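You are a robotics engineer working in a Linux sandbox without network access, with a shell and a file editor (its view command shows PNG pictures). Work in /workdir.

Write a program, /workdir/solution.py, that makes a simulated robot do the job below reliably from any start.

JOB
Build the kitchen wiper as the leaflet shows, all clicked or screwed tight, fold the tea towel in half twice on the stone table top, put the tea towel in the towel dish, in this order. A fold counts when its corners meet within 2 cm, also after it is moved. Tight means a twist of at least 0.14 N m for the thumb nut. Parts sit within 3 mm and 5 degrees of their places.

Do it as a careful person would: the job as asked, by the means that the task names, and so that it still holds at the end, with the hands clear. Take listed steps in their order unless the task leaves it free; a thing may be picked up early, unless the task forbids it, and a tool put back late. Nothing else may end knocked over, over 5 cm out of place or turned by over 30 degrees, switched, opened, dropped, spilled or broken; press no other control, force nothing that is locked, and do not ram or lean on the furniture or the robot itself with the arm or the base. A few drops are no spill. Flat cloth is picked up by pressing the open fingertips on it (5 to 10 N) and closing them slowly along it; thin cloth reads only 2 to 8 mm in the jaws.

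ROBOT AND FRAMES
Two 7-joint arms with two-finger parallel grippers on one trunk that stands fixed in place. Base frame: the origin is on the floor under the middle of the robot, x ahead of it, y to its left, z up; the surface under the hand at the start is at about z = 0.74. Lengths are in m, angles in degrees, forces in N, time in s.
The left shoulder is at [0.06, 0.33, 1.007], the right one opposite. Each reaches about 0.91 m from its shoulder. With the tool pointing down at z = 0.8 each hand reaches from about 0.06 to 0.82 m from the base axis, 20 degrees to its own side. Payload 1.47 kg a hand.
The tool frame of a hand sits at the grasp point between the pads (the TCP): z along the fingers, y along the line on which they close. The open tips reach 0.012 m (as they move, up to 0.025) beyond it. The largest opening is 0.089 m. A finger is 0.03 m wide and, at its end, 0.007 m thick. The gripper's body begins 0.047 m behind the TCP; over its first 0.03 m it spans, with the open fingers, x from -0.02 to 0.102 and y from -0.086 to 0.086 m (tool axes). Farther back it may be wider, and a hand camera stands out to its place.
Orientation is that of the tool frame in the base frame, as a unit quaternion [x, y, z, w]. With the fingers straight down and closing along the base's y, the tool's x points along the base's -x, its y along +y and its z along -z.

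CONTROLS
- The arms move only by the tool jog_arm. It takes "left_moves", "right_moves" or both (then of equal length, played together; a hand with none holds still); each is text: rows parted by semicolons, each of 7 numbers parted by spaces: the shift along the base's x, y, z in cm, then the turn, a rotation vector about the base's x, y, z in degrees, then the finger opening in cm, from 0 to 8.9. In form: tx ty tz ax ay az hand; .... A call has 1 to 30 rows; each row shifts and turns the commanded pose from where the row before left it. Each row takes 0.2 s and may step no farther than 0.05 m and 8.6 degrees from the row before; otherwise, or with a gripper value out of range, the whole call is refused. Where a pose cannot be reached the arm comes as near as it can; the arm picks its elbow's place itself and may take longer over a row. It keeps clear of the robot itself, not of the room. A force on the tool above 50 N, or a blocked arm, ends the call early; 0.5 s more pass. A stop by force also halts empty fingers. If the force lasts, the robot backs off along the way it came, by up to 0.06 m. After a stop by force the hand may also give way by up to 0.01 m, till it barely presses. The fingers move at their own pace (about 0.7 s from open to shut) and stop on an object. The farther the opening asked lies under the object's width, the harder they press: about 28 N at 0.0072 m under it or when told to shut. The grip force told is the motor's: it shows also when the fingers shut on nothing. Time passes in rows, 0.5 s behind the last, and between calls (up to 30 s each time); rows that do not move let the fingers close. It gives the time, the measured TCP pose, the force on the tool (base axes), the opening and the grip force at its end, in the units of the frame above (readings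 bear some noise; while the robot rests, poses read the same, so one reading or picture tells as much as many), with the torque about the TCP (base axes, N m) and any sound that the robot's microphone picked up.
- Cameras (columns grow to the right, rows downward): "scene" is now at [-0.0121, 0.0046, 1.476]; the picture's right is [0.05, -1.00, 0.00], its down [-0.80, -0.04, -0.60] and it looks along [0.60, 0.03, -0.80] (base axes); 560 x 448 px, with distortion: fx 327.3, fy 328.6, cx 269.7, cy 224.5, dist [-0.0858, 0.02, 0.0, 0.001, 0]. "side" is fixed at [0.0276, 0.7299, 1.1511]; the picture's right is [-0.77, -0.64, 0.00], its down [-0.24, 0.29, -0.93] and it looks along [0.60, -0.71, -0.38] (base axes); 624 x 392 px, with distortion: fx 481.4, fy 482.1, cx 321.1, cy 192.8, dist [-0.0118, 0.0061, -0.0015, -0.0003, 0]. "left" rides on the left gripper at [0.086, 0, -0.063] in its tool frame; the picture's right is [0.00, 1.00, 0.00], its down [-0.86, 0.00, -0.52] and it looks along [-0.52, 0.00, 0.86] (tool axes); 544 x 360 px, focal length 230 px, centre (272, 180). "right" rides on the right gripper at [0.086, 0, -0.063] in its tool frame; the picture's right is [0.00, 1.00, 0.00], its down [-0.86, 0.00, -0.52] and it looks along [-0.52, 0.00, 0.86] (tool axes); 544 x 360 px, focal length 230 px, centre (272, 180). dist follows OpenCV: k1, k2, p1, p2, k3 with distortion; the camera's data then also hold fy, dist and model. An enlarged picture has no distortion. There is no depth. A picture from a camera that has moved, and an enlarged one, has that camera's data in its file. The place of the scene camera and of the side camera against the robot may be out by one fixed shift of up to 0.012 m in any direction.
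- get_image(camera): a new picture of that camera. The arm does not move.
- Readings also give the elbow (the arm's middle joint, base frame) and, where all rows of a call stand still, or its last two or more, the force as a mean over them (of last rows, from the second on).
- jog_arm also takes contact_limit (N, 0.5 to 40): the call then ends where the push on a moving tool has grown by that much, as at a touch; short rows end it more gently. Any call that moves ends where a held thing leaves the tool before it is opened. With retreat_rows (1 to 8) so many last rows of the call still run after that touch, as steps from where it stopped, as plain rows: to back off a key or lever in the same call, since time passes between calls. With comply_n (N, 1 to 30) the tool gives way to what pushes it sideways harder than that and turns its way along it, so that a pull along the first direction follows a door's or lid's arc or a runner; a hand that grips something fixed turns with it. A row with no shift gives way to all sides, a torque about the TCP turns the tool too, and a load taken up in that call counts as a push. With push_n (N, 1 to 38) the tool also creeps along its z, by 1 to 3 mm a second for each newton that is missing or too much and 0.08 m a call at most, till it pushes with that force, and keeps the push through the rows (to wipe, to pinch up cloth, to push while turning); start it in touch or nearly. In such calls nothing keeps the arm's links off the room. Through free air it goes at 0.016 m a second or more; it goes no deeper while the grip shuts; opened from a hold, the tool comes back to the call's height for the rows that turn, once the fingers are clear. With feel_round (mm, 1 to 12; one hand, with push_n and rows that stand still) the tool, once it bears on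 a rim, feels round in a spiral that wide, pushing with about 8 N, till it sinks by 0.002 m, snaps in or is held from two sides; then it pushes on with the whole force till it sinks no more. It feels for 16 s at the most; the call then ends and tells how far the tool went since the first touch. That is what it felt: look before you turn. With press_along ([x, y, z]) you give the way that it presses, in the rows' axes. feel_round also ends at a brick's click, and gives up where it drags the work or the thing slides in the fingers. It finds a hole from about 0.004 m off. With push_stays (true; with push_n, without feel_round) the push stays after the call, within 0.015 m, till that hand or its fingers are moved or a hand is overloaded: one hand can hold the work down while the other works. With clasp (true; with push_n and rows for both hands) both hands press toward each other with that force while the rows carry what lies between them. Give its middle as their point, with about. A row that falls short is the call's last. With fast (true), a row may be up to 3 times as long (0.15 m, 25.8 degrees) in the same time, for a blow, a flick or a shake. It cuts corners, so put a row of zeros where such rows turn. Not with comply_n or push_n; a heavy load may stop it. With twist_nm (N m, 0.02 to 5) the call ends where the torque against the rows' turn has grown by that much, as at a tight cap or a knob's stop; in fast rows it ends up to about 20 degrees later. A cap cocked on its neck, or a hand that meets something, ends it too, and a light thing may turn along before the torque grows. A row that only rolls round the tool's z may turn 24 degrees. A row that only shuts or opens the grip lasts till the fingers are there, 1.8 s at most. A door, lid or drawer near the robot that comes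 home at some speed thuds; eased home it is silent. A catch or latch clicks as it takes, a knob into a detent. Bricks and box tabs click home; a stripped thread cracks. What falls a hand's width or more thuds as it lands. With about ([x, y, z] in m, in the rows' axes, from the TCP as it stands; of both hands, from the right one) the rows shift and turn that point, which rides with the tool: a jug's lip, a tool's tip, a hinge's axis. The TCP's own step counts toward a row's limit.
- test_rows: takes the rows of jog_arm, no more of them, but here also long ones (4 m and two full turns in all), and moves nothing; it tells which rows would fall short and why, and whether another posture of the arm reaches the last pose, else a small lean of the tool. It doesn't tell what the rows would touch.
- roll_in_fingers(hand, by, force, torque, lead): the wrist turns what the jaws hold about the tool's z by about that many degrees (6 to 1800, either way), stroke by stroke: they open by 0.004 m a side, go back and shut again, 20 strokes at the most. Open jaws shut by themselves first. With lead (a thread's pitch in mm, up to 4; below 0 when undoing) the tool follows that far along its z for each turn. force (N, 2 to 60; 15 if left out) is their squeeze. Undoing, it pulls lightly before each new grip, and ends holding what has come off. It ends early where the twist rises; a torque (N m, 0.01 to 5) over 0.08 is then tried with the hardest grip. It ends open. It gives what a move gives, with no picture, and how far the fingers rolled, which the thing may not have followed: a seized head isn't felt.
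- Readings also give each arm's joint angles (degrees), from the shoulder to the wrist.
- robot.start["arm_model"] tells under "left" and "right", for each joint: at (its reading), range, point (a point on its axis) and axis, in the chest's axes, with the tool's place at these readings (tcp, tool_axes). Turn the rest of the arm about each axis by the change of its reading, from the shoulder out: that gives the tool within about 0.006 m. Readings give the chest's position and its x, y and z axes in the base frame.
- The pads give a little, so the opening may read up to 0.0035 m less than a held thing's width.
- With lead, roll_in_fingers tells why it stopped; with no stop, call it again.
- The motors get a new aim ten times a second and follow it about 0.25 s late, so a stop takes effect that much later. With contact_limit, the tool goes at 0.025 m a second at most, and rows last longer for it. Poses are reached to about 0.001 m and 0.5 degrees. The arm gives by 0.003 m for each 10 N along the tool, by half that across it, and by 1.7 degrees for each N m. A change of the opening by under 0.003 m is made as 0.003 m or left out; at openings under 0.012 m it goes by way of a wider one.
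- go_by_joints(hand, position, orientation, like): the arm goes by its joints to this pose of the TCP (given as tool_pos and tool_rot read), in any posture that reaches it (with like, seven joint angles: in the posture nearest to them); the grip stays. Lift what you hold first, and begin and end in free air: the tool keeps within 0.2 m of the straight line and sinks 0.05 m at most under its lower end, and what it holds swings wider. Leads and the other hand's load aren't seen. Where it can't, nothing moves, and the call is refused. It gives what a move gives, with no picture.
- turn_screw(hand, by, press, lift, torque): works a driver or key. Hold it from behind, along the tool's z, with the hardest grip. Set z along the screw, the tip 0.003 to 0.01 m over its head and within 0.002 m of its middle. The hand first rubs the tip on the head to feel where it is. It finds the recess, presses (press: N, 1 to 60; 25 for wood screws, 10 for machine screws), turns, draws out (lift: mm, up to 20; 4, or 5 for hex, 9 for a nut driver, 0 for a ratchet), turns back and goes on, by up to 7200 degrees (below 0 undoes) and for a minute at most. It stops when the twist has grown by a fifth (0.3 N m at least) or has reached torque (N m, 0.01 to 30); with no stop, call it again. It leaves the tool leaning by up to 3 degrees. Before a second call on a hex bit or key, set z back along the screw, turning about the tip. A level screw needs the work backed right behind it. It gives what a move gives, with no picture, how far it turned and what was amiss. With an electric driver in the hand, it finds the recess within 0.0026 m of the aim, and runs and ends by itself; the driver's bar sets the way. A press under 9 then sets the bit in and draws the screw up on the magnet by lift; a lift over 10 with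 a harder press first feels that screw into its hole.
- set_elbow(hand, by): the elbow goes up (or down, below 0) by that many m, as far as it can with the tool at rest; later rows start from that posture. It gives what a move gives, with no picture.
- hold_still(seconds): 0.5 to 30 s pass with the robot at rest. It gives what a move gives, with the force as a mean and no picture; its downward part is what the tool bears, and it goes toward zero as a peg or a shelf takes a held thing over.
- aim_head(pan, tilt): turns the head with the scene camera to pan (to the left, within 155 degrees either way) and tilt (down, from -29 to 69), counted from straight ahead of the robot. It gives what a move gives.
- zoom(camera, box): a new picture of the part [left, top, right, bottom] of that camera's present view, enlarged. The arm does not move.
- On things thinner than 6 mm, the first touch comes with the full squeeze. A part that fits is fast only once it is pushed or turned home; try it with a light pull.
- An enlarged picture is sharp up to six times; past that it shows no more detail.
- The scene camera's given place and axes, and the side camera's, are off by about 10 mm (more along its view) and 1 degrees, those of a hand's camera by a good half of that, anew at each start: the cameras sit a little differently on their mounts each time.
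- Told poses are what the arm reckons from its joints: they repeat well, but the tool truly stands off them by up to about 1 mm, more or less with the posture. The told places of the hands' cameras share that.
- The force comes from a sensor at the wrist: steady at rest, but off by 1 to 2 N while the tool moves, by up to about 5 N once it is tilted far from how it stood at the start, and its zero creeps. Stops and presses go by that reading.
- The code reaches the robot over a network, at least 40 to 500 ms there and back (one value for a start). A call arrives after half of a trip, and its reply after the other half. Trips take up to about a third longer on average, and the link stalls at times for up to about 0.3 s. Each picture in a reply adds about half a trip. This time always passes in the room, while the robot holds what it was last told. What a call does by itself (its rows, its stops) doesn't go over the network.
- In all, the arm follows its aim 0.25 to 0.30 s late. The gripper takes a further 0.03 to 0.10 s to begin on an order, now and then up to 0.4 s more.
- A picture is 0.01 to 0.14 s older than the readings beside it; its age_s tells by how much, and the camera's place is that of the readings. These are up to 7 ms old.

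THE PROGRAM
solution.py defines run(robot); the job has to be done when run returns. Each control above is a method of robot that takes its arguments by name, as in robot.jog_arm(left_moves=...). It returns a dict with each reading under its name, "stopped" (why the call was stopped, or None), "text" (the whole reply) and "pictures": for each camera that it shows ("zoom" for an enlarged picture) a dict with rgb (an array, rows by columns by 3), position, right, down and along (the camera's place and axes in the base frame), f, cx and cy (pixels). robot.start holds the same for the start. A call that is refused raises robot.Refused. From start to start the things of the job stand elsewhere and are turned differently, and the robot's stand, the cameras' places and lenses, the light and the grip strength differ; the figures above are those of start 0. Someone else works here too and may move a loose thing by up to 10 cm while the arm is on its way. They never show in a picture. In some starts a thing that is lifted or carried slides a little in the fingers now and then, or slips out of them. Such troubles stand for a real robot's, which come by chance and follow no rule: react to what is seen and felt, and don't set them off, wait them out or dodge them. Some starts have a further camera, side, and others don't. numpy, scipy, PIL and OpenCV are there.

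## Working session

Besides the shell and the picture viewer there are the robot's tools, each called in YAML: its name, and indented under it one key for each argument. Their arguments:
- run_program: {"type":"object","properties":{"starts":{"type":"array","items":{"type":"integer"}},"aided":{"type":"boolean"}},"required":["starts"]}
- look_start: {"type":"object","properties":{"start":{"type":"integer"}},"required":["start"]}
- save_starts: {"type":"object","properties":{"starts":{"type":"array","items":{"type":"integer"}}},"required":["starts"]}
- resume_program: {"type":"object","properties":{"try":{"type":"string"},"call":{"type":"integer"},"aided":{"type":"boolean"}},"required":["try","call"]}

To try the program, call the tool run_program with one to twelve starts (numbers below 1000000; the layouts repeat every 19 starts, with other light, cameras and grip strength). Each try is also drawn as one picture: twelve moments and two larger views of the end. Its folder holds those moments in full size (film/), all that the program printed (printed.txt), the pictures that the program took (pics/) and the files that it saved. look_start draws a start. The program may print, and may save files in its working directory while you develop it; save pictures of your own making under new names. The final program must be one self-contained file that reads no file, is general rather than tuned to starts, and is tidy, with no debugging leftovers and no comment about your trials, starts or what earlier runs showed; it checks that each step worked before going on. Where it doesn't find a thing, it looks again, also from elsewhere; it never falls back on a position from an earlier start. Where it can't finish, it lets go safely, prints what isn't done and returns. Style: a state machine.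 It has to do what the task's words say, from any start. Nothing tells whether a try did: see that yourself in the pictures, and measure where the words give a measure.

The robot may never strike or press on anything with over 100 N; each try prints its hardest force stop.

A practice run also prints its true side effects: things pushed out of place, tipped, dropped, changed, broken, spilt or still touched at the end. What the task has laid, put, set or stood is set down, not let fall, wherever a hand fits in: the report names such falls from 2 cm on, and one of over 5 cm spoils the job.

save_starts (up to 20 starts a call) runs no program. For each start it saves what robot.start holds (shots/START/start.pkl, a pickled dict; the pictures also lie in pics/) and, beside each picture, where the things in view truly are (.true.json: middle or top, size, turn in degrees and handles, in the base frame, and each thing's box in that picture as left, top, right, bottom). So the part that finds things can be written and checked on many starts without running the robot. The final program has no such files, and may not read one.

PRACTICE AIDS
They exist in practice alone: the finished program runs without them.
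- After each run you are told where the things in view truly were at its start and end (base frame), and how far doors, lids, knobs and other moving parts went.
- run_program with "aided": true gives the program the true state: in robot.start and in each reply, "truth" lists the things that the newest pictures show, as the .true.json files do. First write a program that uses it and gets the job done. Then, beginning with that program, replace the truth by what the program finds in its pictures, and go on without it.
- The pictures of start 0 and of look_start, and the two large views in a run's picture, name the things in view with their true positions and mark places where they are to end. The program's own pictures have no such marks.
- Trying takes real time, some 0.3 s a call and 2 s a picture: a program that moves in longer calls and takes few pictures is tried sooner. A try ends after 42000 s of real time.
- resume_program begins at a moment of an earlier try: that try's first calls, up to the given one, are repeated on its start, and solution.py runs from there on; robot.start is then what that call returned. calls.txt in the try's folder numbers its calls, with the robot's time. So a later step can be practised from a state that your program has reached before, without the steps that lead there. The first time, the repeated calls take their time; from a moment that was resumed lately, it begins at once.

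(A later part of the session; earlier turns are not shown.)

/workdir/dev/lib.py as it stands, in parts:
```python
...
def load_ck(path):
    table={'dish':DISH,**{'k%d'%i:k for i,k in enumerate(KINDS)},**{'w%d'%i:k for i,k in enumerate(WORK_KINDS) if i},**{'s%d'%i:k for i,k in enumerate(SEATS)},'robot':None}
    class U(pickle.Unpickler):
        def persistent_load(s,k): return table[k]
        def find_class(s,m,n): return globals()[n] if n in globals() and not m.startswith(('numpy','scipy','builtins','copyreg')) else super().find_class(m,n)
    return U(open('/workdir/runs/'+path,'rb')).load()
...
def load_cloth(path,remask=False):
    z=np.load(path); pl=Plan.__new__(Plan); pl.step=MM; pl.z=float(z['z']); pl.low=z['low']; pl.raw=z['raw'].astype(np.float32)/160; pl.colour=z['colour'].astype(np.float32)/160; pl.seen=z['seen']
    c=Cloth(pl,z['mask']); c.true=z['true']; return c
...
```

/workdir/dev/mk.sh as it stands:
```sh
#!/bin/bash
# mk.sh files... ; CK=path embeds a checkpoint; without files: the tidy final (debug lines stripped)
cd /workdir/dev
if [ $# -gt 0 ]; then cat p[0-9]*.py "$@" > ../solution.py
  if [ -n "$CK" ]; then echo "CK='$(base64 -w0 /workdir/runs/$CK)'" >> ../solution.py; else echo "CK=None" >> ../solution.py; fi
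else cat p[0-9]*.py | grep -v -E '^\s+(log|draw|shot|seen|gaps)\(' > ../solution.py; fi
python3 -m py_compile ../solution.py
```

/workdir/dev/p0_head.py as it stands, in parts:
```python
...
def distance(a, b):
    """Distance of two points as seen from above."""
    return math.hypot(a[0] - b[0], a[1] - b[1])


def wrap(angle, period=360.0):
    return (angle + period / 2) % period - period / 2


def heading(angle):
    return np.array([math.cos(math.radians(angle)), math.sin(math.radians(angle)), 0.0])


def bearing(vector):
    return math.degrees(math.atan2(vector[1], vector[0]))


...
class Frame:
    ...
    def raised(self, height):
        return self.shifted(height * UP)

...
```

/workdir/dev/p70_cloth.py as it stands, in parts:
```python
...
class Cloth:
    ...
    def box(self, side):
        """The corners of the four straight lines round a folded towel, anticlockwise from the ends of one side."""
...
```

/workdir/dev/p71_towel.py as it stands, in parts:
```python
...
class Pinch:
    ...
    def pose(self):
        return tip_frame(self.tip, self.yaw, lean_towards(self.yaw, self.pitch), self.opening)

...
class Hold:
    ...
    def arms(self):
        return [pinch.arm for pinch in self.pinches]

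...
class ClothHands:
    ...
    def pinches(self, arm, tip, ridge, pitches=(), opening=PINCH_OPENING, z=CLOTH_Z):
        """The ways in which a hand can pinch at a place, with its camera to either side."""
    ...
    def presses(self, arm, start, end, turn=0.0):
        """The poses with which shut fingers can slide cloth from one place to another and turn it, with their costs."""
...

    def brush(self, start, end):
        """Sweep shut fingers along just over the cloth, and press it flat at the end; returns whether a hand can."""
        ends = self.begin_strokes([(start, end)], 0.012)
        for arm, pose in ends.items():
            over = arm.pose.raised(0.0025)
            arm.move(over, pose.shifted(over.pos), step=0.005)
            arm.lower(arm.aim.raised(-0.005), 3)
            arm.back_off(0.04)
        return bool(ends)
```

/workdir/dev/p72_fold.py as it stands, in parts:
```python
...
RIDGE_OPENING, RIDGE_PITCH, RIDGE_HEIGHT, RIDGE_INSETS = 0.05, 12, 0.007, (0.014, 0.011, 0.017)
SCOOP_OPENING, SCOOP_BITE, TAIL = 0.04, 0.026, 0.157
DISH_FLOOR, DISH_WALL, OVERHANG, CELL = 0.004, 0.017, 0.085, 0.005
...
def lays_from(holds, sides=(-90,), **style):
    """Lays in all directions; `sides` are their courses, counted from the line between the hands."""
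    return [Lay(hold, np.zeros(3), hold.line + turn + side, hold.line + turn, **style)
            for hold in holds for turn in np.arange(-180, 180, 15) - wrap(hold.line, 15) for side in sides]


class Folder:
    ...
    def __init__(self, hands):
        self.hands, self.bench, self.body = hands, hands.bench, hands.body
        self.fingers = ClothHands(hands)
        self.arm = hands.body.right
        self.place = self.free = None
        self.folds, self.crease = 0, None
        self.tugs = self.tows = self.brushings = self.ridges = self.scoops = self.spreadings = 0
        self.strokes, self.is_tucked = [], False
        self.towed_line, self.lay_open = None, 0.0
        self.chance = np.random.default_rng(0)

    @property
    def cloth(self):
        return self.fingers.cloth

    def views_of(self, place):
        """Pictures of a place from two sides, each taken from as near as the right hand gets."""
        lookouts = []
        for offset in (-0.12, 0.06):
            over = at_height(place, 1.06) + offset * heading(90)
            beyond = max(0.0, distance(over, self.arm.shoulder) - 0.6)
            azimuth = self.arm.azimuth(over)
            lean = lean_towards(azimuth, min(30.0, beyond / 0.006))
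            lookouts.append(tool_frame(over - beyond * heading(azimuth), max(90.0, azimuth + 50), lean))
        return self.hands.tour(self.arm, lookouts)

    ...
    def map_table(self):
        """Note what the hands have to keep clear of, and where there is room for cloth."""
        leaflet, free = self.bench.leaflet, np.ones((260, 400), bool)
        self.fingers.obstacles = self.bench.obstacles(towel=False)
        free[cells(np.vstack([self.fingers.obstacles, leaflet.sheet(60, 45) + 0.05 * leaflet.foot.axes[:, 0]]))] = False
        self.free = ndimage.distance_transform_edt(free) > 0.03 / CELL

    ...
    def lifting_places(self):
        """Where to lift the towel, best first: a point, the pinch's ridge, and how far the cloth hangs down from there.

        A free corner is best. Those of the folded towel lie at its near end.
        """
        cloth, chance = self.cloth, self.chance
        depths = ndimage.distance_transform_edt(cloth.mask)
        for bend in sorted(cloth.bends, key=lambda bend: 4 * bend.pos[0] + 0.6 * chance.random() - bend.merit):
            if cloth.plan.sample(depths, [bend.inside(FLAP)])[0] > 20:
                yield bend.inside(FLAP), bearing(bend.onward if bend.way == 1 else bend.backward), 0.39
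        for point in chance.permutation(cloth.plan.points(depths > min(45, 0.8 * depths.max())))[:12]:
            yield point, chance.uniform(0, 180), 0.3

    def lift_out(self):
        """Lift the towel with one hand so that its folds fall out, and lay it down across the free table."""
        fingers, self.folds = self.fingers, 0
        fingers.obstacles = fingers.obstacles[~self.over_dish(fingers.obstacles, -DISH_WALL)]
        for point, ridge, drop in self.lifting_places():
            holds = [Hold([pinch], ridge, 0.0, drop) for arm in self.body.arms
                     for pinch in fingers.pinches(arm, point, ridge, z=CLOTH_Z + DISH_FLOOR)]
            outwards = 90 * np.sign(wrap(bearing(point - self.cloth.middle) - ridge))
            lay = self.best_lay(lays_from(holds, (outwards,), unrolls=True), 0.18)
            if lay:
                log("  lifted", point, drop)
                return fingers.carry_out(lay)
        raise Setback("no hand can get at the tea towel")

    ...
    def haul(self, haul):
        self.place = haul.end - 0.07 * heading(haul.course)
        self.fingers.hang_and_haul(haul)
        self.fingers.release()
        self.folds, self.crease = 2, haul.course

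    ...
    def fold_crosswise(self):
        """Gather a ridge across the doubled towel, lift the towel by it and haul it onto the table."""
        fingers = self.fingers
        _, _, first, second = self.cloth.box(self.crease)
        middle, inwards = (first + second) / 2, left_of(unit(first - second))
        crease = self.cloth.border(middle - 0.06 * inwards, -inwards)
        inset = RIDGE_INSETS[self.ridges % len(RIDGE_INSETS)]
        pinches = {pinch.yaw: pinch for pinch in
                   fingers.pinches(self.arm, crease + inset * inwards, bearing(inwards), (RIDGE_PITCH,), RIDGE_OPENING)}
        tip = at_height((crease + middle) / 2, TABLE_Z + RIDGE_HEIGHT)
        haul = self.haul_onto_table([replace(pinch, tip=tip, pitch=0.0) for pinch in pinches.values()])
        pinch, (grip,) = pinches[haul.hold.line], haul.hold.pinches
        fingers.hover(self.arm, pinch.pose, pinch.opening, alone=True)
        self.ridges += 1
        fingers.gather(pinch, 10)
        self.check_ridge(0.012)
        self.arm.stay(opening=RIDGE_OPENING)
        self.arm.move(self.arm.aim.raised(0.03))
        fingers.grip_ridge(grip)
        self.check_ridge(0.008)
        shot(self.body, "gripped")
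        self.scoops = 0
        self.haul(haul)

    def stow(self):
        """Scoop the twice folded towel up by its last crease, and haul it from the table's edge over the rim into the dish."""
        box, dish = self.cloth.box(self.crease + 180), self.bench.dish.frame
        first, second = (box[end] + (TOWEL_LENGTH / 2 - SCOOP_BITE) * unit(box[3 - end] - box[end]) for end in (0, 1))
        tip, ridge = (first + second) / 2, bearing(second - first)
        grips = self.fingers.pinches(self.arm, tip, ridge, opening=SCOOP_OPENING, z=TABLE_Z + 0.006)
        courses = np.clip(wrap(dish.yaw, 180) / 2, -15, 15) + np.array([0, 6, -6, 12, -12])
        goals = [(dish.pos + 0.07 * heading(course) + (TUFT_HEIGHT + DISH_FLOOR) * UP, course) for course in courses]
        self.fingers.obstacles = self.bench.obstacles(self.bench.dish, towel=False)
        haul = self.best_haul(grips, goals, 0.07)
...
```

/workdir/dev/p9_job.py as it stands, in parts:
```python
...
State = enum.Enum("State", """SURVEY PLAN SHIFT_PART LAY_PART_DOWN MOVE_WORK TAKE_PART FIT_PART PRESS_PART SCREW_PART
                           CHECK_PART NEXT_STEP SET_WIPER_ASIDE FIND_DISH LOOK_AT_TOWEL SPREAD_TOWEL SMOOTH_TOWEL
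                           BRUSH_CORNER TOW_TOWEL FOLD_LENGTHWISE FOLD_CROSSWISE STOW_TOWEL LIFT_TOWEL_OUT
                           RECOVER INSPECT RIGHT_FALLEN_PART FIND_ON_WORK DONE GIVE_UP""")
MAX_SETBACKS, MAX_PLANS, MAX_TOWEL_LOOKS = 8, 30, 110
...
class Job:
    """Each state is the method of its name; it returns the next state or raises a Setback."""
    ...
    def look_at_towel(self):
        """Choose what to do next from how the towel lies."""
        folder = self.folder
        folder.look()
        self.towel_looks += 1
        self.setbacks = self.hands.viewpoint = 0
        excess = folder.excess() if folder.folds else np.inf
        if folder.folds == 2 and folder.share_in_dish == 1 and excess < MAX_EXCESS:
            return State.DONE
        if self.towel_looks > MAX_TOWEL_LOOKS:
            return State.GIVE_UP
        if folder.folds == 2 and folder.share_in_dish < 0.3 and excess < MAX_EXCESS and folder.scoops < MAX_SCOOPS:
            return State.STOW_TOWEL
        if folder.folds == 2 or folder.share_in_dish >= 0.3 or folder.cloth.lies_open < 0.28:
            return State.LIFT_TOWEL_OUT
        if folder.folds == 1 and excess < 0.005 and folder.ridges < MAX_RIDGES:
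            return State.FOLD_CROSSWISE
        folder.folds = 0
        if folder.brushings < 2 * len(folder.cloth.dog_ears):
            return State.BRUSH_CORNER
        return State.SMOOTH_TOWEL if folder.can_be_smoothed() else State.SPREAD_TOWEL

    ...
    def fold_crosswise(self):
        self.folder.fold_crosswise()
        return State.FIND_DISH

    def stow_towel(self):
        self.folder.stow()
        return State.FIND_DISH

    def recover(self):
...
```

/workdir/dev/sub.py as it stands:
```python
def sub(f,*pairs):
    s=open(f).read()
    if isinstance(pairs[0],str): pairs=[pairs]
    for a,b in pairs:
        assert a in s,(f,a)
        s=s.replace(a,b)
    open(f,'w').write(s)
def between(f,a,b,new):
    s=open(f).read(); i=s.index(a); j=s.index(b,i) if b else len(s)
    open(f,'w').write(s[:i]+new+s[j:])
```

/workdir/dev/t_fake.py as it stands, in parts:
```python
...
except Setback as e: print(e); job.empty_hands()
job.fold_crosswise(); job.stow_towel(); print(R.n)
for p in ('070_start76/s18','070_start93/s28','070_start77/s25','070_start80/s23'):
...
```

View /workdir/pics/m.png

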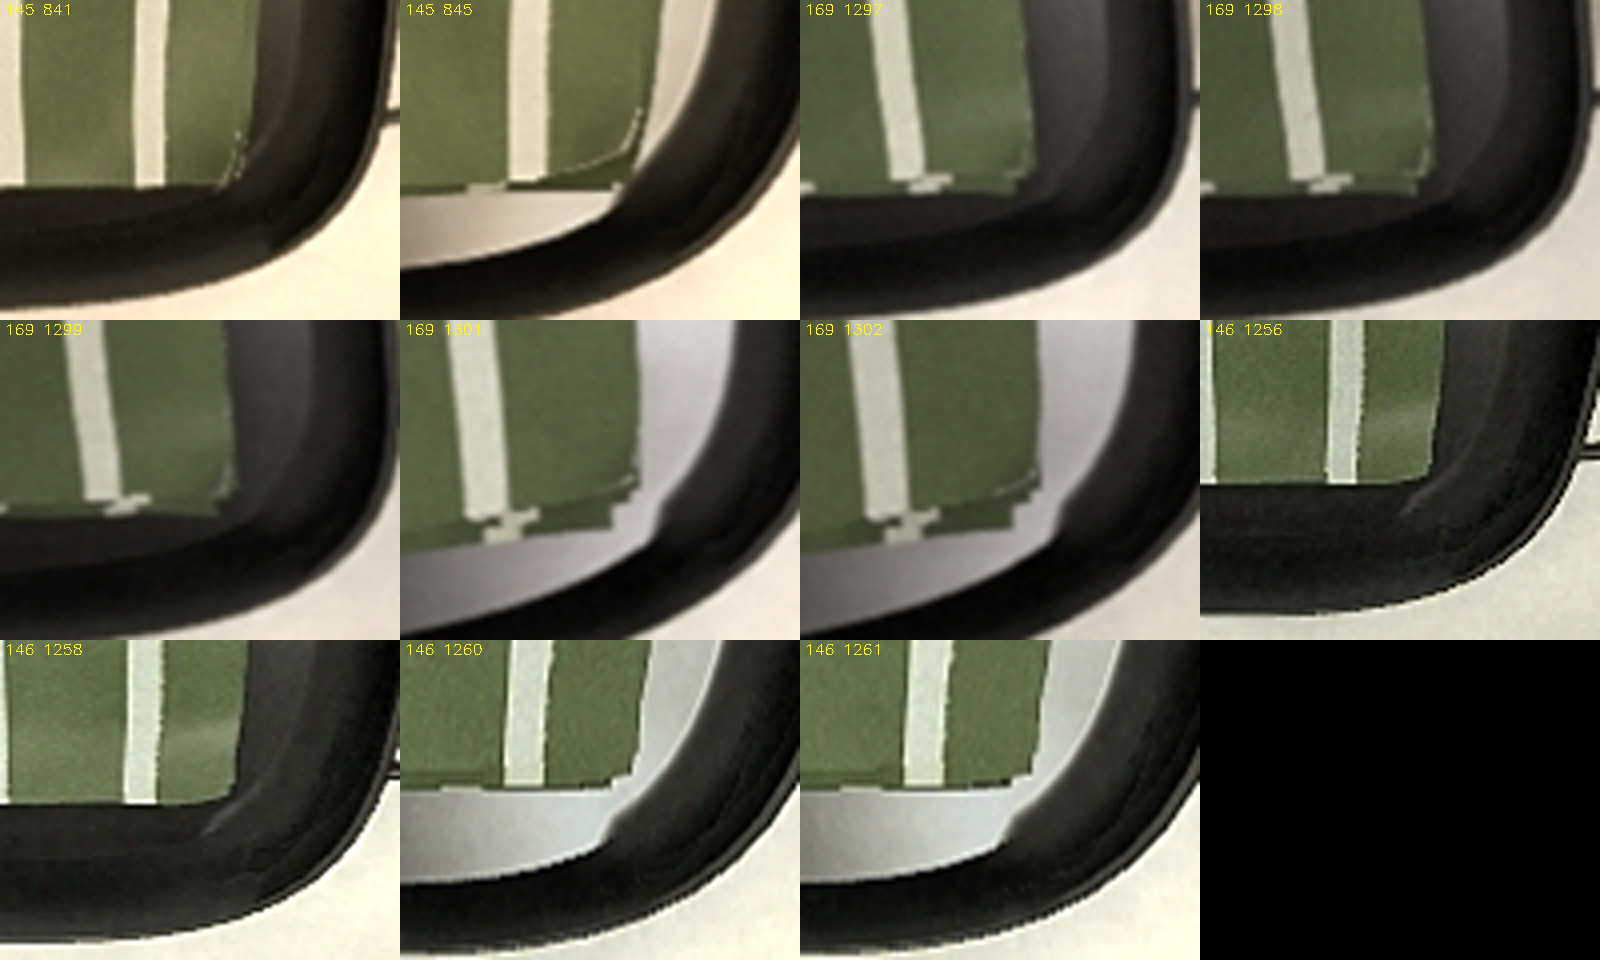

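```bash
cd /workdir/dev; cat > e.py <<'EOF'
from sub import *
sub('p72_fold.py','        self.folds, self.crease = 0, None\n','        self.folds, self.crease = 0, None\n        self.open_side = 90  # where the free long edges of the twice folded towel face, counted from its last crease\n')
sub('p72_fold.py','lays_from(holds, (outwards,), unrolls=True), 0.18)','lays_from(holds, (outwards,), unrolls=True), 0.18, self.open_side)')
sub('p72_fold.py','''"""Lift the towel with one hand so that its folds fall out, and lay it down across the free table."""''','''"""Lift the towel with one hand so that its last fold falls out, and lay it down with its open side far."""''')
sub('p72_fold.py','''        self.scoops = 0
        self.haul(haul)
''','''        self.scoops = 0
        self.open_side = wrap(bearing(inwards) + haul.line - haul.hold.line - haul.course)
        self.haul(haul)

    def flatten_corners(self):
        """Brush the free corners of the twice folded towel down, since they may curl up."""
        outwards = heading(self.crease + 1.5 * self.open_side)
        tip = max(self.cloth.box(self.crease), key=lambda corner: corner @ outwards)
        self.brushings += 1
        log("  flattened", tip)
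        self.fingers.brush(tip - 0.06 * outwards, tip - 0.01 * outwards, PACKET_LOFT)
''')
sub('p72_fold.py','SCOOP_OPENING, SCOOP_BITE, TAIL = 0.04, 0.026, 0.157','SCOOP_OPENING, SCOOP_BITE, TAIL, PACKET_LOFT = 0.04, 0.026, 0.157, 0.005')
sub('p71_towel.py','def brush(self, start, end):','def brush(self, start, end, clearance=0.0025):')
sub('p71_towel.py','over = arm.pose.raised(0.0025)','over = arm.pose.raised(clearance)')
sub('p9_job.py','''BRUSH_CORNER TOW_TOWEL FOLD_LENGTHWISE FOLD_CROSSWISE STOW_TOWEL LIFT_TOWEL_OUT
                           RECOVER''','''BRUSH_CORNER TOW_TOWEL FOLD_LENGTHWISE FOLD_CROSSWISE FLATTEN_CORNERS STOW_TOWEL
                           LIFT_TOWEL_OUT RECOVER''')
sub('p9_job.py','            return State.STOW_TOWEL\n','            return State.STOW_TOWEL if folder.brushings else State.FLATTEN_CORNERS\n')
sub('p9_job.py','''        self.folder.fold_crosswise()
        return State.FIND_DISH
''','''        self.folder.fold_crosswise()
        return State.LOOK_AT_TOWEL

    def flatten_corners(self):
        self.folder.flatten_corners()
        return State.FIND_DISH
''')
EOF
python3 e.py; sed -i 's/job.fold_crosswise(); job.stow_towel()/job.fold_crosswise(); print("open side",F.open_side); job.flatten_corners(); job.stow_towel()/' t_fake.py; python3 t_fake.py 2>&1 | grep -E "open side|flatt|Error|Trace"
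cat > t_lo.py <<'EOF'
exec(open('/workdir/dev/lib.py').read())
import time
for run in ['075_start%d'%s for s in (163,164,166,168,169,170,171,173)]:
    d='/workdir/runs/'+run; cks=[l.split()[1] for l in open(d+'/log.txt') if l.startswith('CHECKPOINT') and 'look_at_towel' in l]; pl=sorted(glob.glob(d+'/s*_plan.npz'))
    log=lambda *a:0
    for k in (-2,-1):
        job=load_ck(run+'/ck%04d.pkl'%int(cks[k])); F=job.folder; F.open_side=90; G=F.fingers; G.cloth=c=load_cloth(pl[k]); F.map_table(); got=[]
        if k==-2:
            G.brush=lambda a,b,cl:print('   brush end - corners',((b-c.true.mean(axis=0))*1000).round(),[len(G.presses(arm,a,b)) for arm in job.body.arms]); F.flatten_corners()
        G.carry_out=got.append; t=time.time()
        try: F.lift_out()
        except Setback as e: print(e)
        print(run,k,round(time.time()-t,1),got and (got[0].hold.arms[0].side,round(wrap(got[0].course)),round(1000*distance(got[0].hold.pinches[0].tip,c.true.mean(axis=0)))))
EOF
python3 t_lo.py
```

```text
open side 90.0
  flattened [0.4268 0.1967 0.741 ]
   brush end - corners [ 5.  1. -4.] [9, 9]
075_start163 -2 0.6 ('right', 90, 101)
075_start163 -1 0.4 ('right', 90, 99)
   brush end - corners [ 3. -3. -7.] [9, 9]
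075_start164 -2 0.7 ('right', 90, 37)
075_start164 -1 0.4 ('right', 90, 40)
   brush end - corners [ 6. -6. -4.] [9, 9]
075_start166 -2 0.7 ('right', 90, 100)
075_start166 -1 0.4 ('right', 90, 99)
   brush end - corners [ 5. -7. -3.] [9, 9]
075_start168 -2 0.7 ('right', 90, 100)
075_start168 -1 0.4 ('right', 90, 98)
   brush end - corners [ 4. -3. -5.] [9, 9]
075_start169 -2 0.7 ('right', 90, 100)
075_start169 -1 0.4 ('right', 90, 101)
   brush end - corners [ 5. -3. -3.] [9, 9]
075_start170 -2 0.7 ('right', 90, 103)
075_start170 -1 0.4 ('right', 90, 100)
   brush end - corners [ 4. -7. -3.] [9, 9]
075_start171 -2 0.7 ('right', 90, 40)
075_start171 -1 0.4 ('right', 90, 101)
   brush end - corners [ 3. -4. -3.] [9, 9]
075_start173 -2 0.7 ('right', 90, 37)
075_start173 -1 0.4 ('right', 90, 177)
```

```bash
cd /workdir/dev; cat > e.py <<'EOF'
from sub import *
sub('p72_fold.py','''        """Where to lift the towel, best first: a point, the pinch's ridge, and how far the cloth hangs down from there.

        A free corner is best. Those of the folded towel lie at its near end.
        """
        cloth, chance = self.cloth, self.chance
''','''        """Where to lift the towel, free corners first: a point, the pinch's ridge, and how far the cloth hangs from there."""
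        cloth, chance = self.cloth, self.chance
        favour = 20 * self.towards_free_corners if self.folds == 2 else np.zeros(3)
''')
sub('p72_fold.py','key=lambda bend: 4 * bend.pos[0] + 0.6 * chance.random() - bend.merit):','key=lambda bend: 0.6 * chance.random() - bend.merit - bend.pos @ favour):')
sub('p72_fold.py','        fingers, self.folds = self.fingers, 0\n','        fingers, places, self.folds = self.fingers, list(self.lifting_places()), 0\n')
sub('p72_fold.py','for point, ridge, drop in self.lifting_places():','for point, ridge, drop in places:')
sub('p72_fold.py','        outwards = heading(self.crease + 1.5 * self.open_side)\n','        outwards = self.towards_free_corners\n')
sub('p72_fold.py','''    def views_of(self, place):''','''    @property
    def towards_free_corners(self):
        return heading(self.crease + 1.5 * self.open_side)

    def views_of(self, place):''')
EOF
python3 e.py; python3 t_lo.py | grep -v brush | awk '{printf "%s %s %s %s | ",$3,$4,$5,$6} END{print ""}'; python3 t_fake.py 2>&1 | grep -E "open side|flatt|Error|Trace"
cat > xo.py <<'EOF'
SHOTS=False; DRAW=False; STOP=[None,0,False]; FIRST=None; TMAX=1100
CYC=[0]
def variant(robot): pass
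_lat=Job.look_at_towel
def _look(self):
    r=_lat(self)
    if r is State.DONE and not CYC[0] and self.body.readings['time_s']<T0[0]+650:
        CYC[0]+=1; log('FIRSTDONE'); return State.LIFT_TOWEL_OUT
    return r
Job.look_at_towel=_look
EOF
./mk.sh xdev.py xj.py xo.py
```

```text
0.7 ('right', 90, 43) | 0.4 ('right', 90, 46) | 0.7 ('right', 90, 37) | 0.4 ('right', 90, 40) | 0.7 ('right', 90, 40) | 0.4 ('right', 90, 41) | 0.7 ('right', 90, 41) | 0.4 ('right', 90, 38) | 0.7 ('right', 90, 38) | 0.4 ('right', 90, 45) | 0.7 ('right', 90, 39) | 0.4 ('right', 90, 46) | 0.7 ('right', 90, 40) | 0.4 ('right', 90, 41) | 0.7 ('right', 90, 37) | 0.4 ('right', 90, 41) | 
open side 90.0
  flattened [0.4268 0.1967 0.741 ]
```

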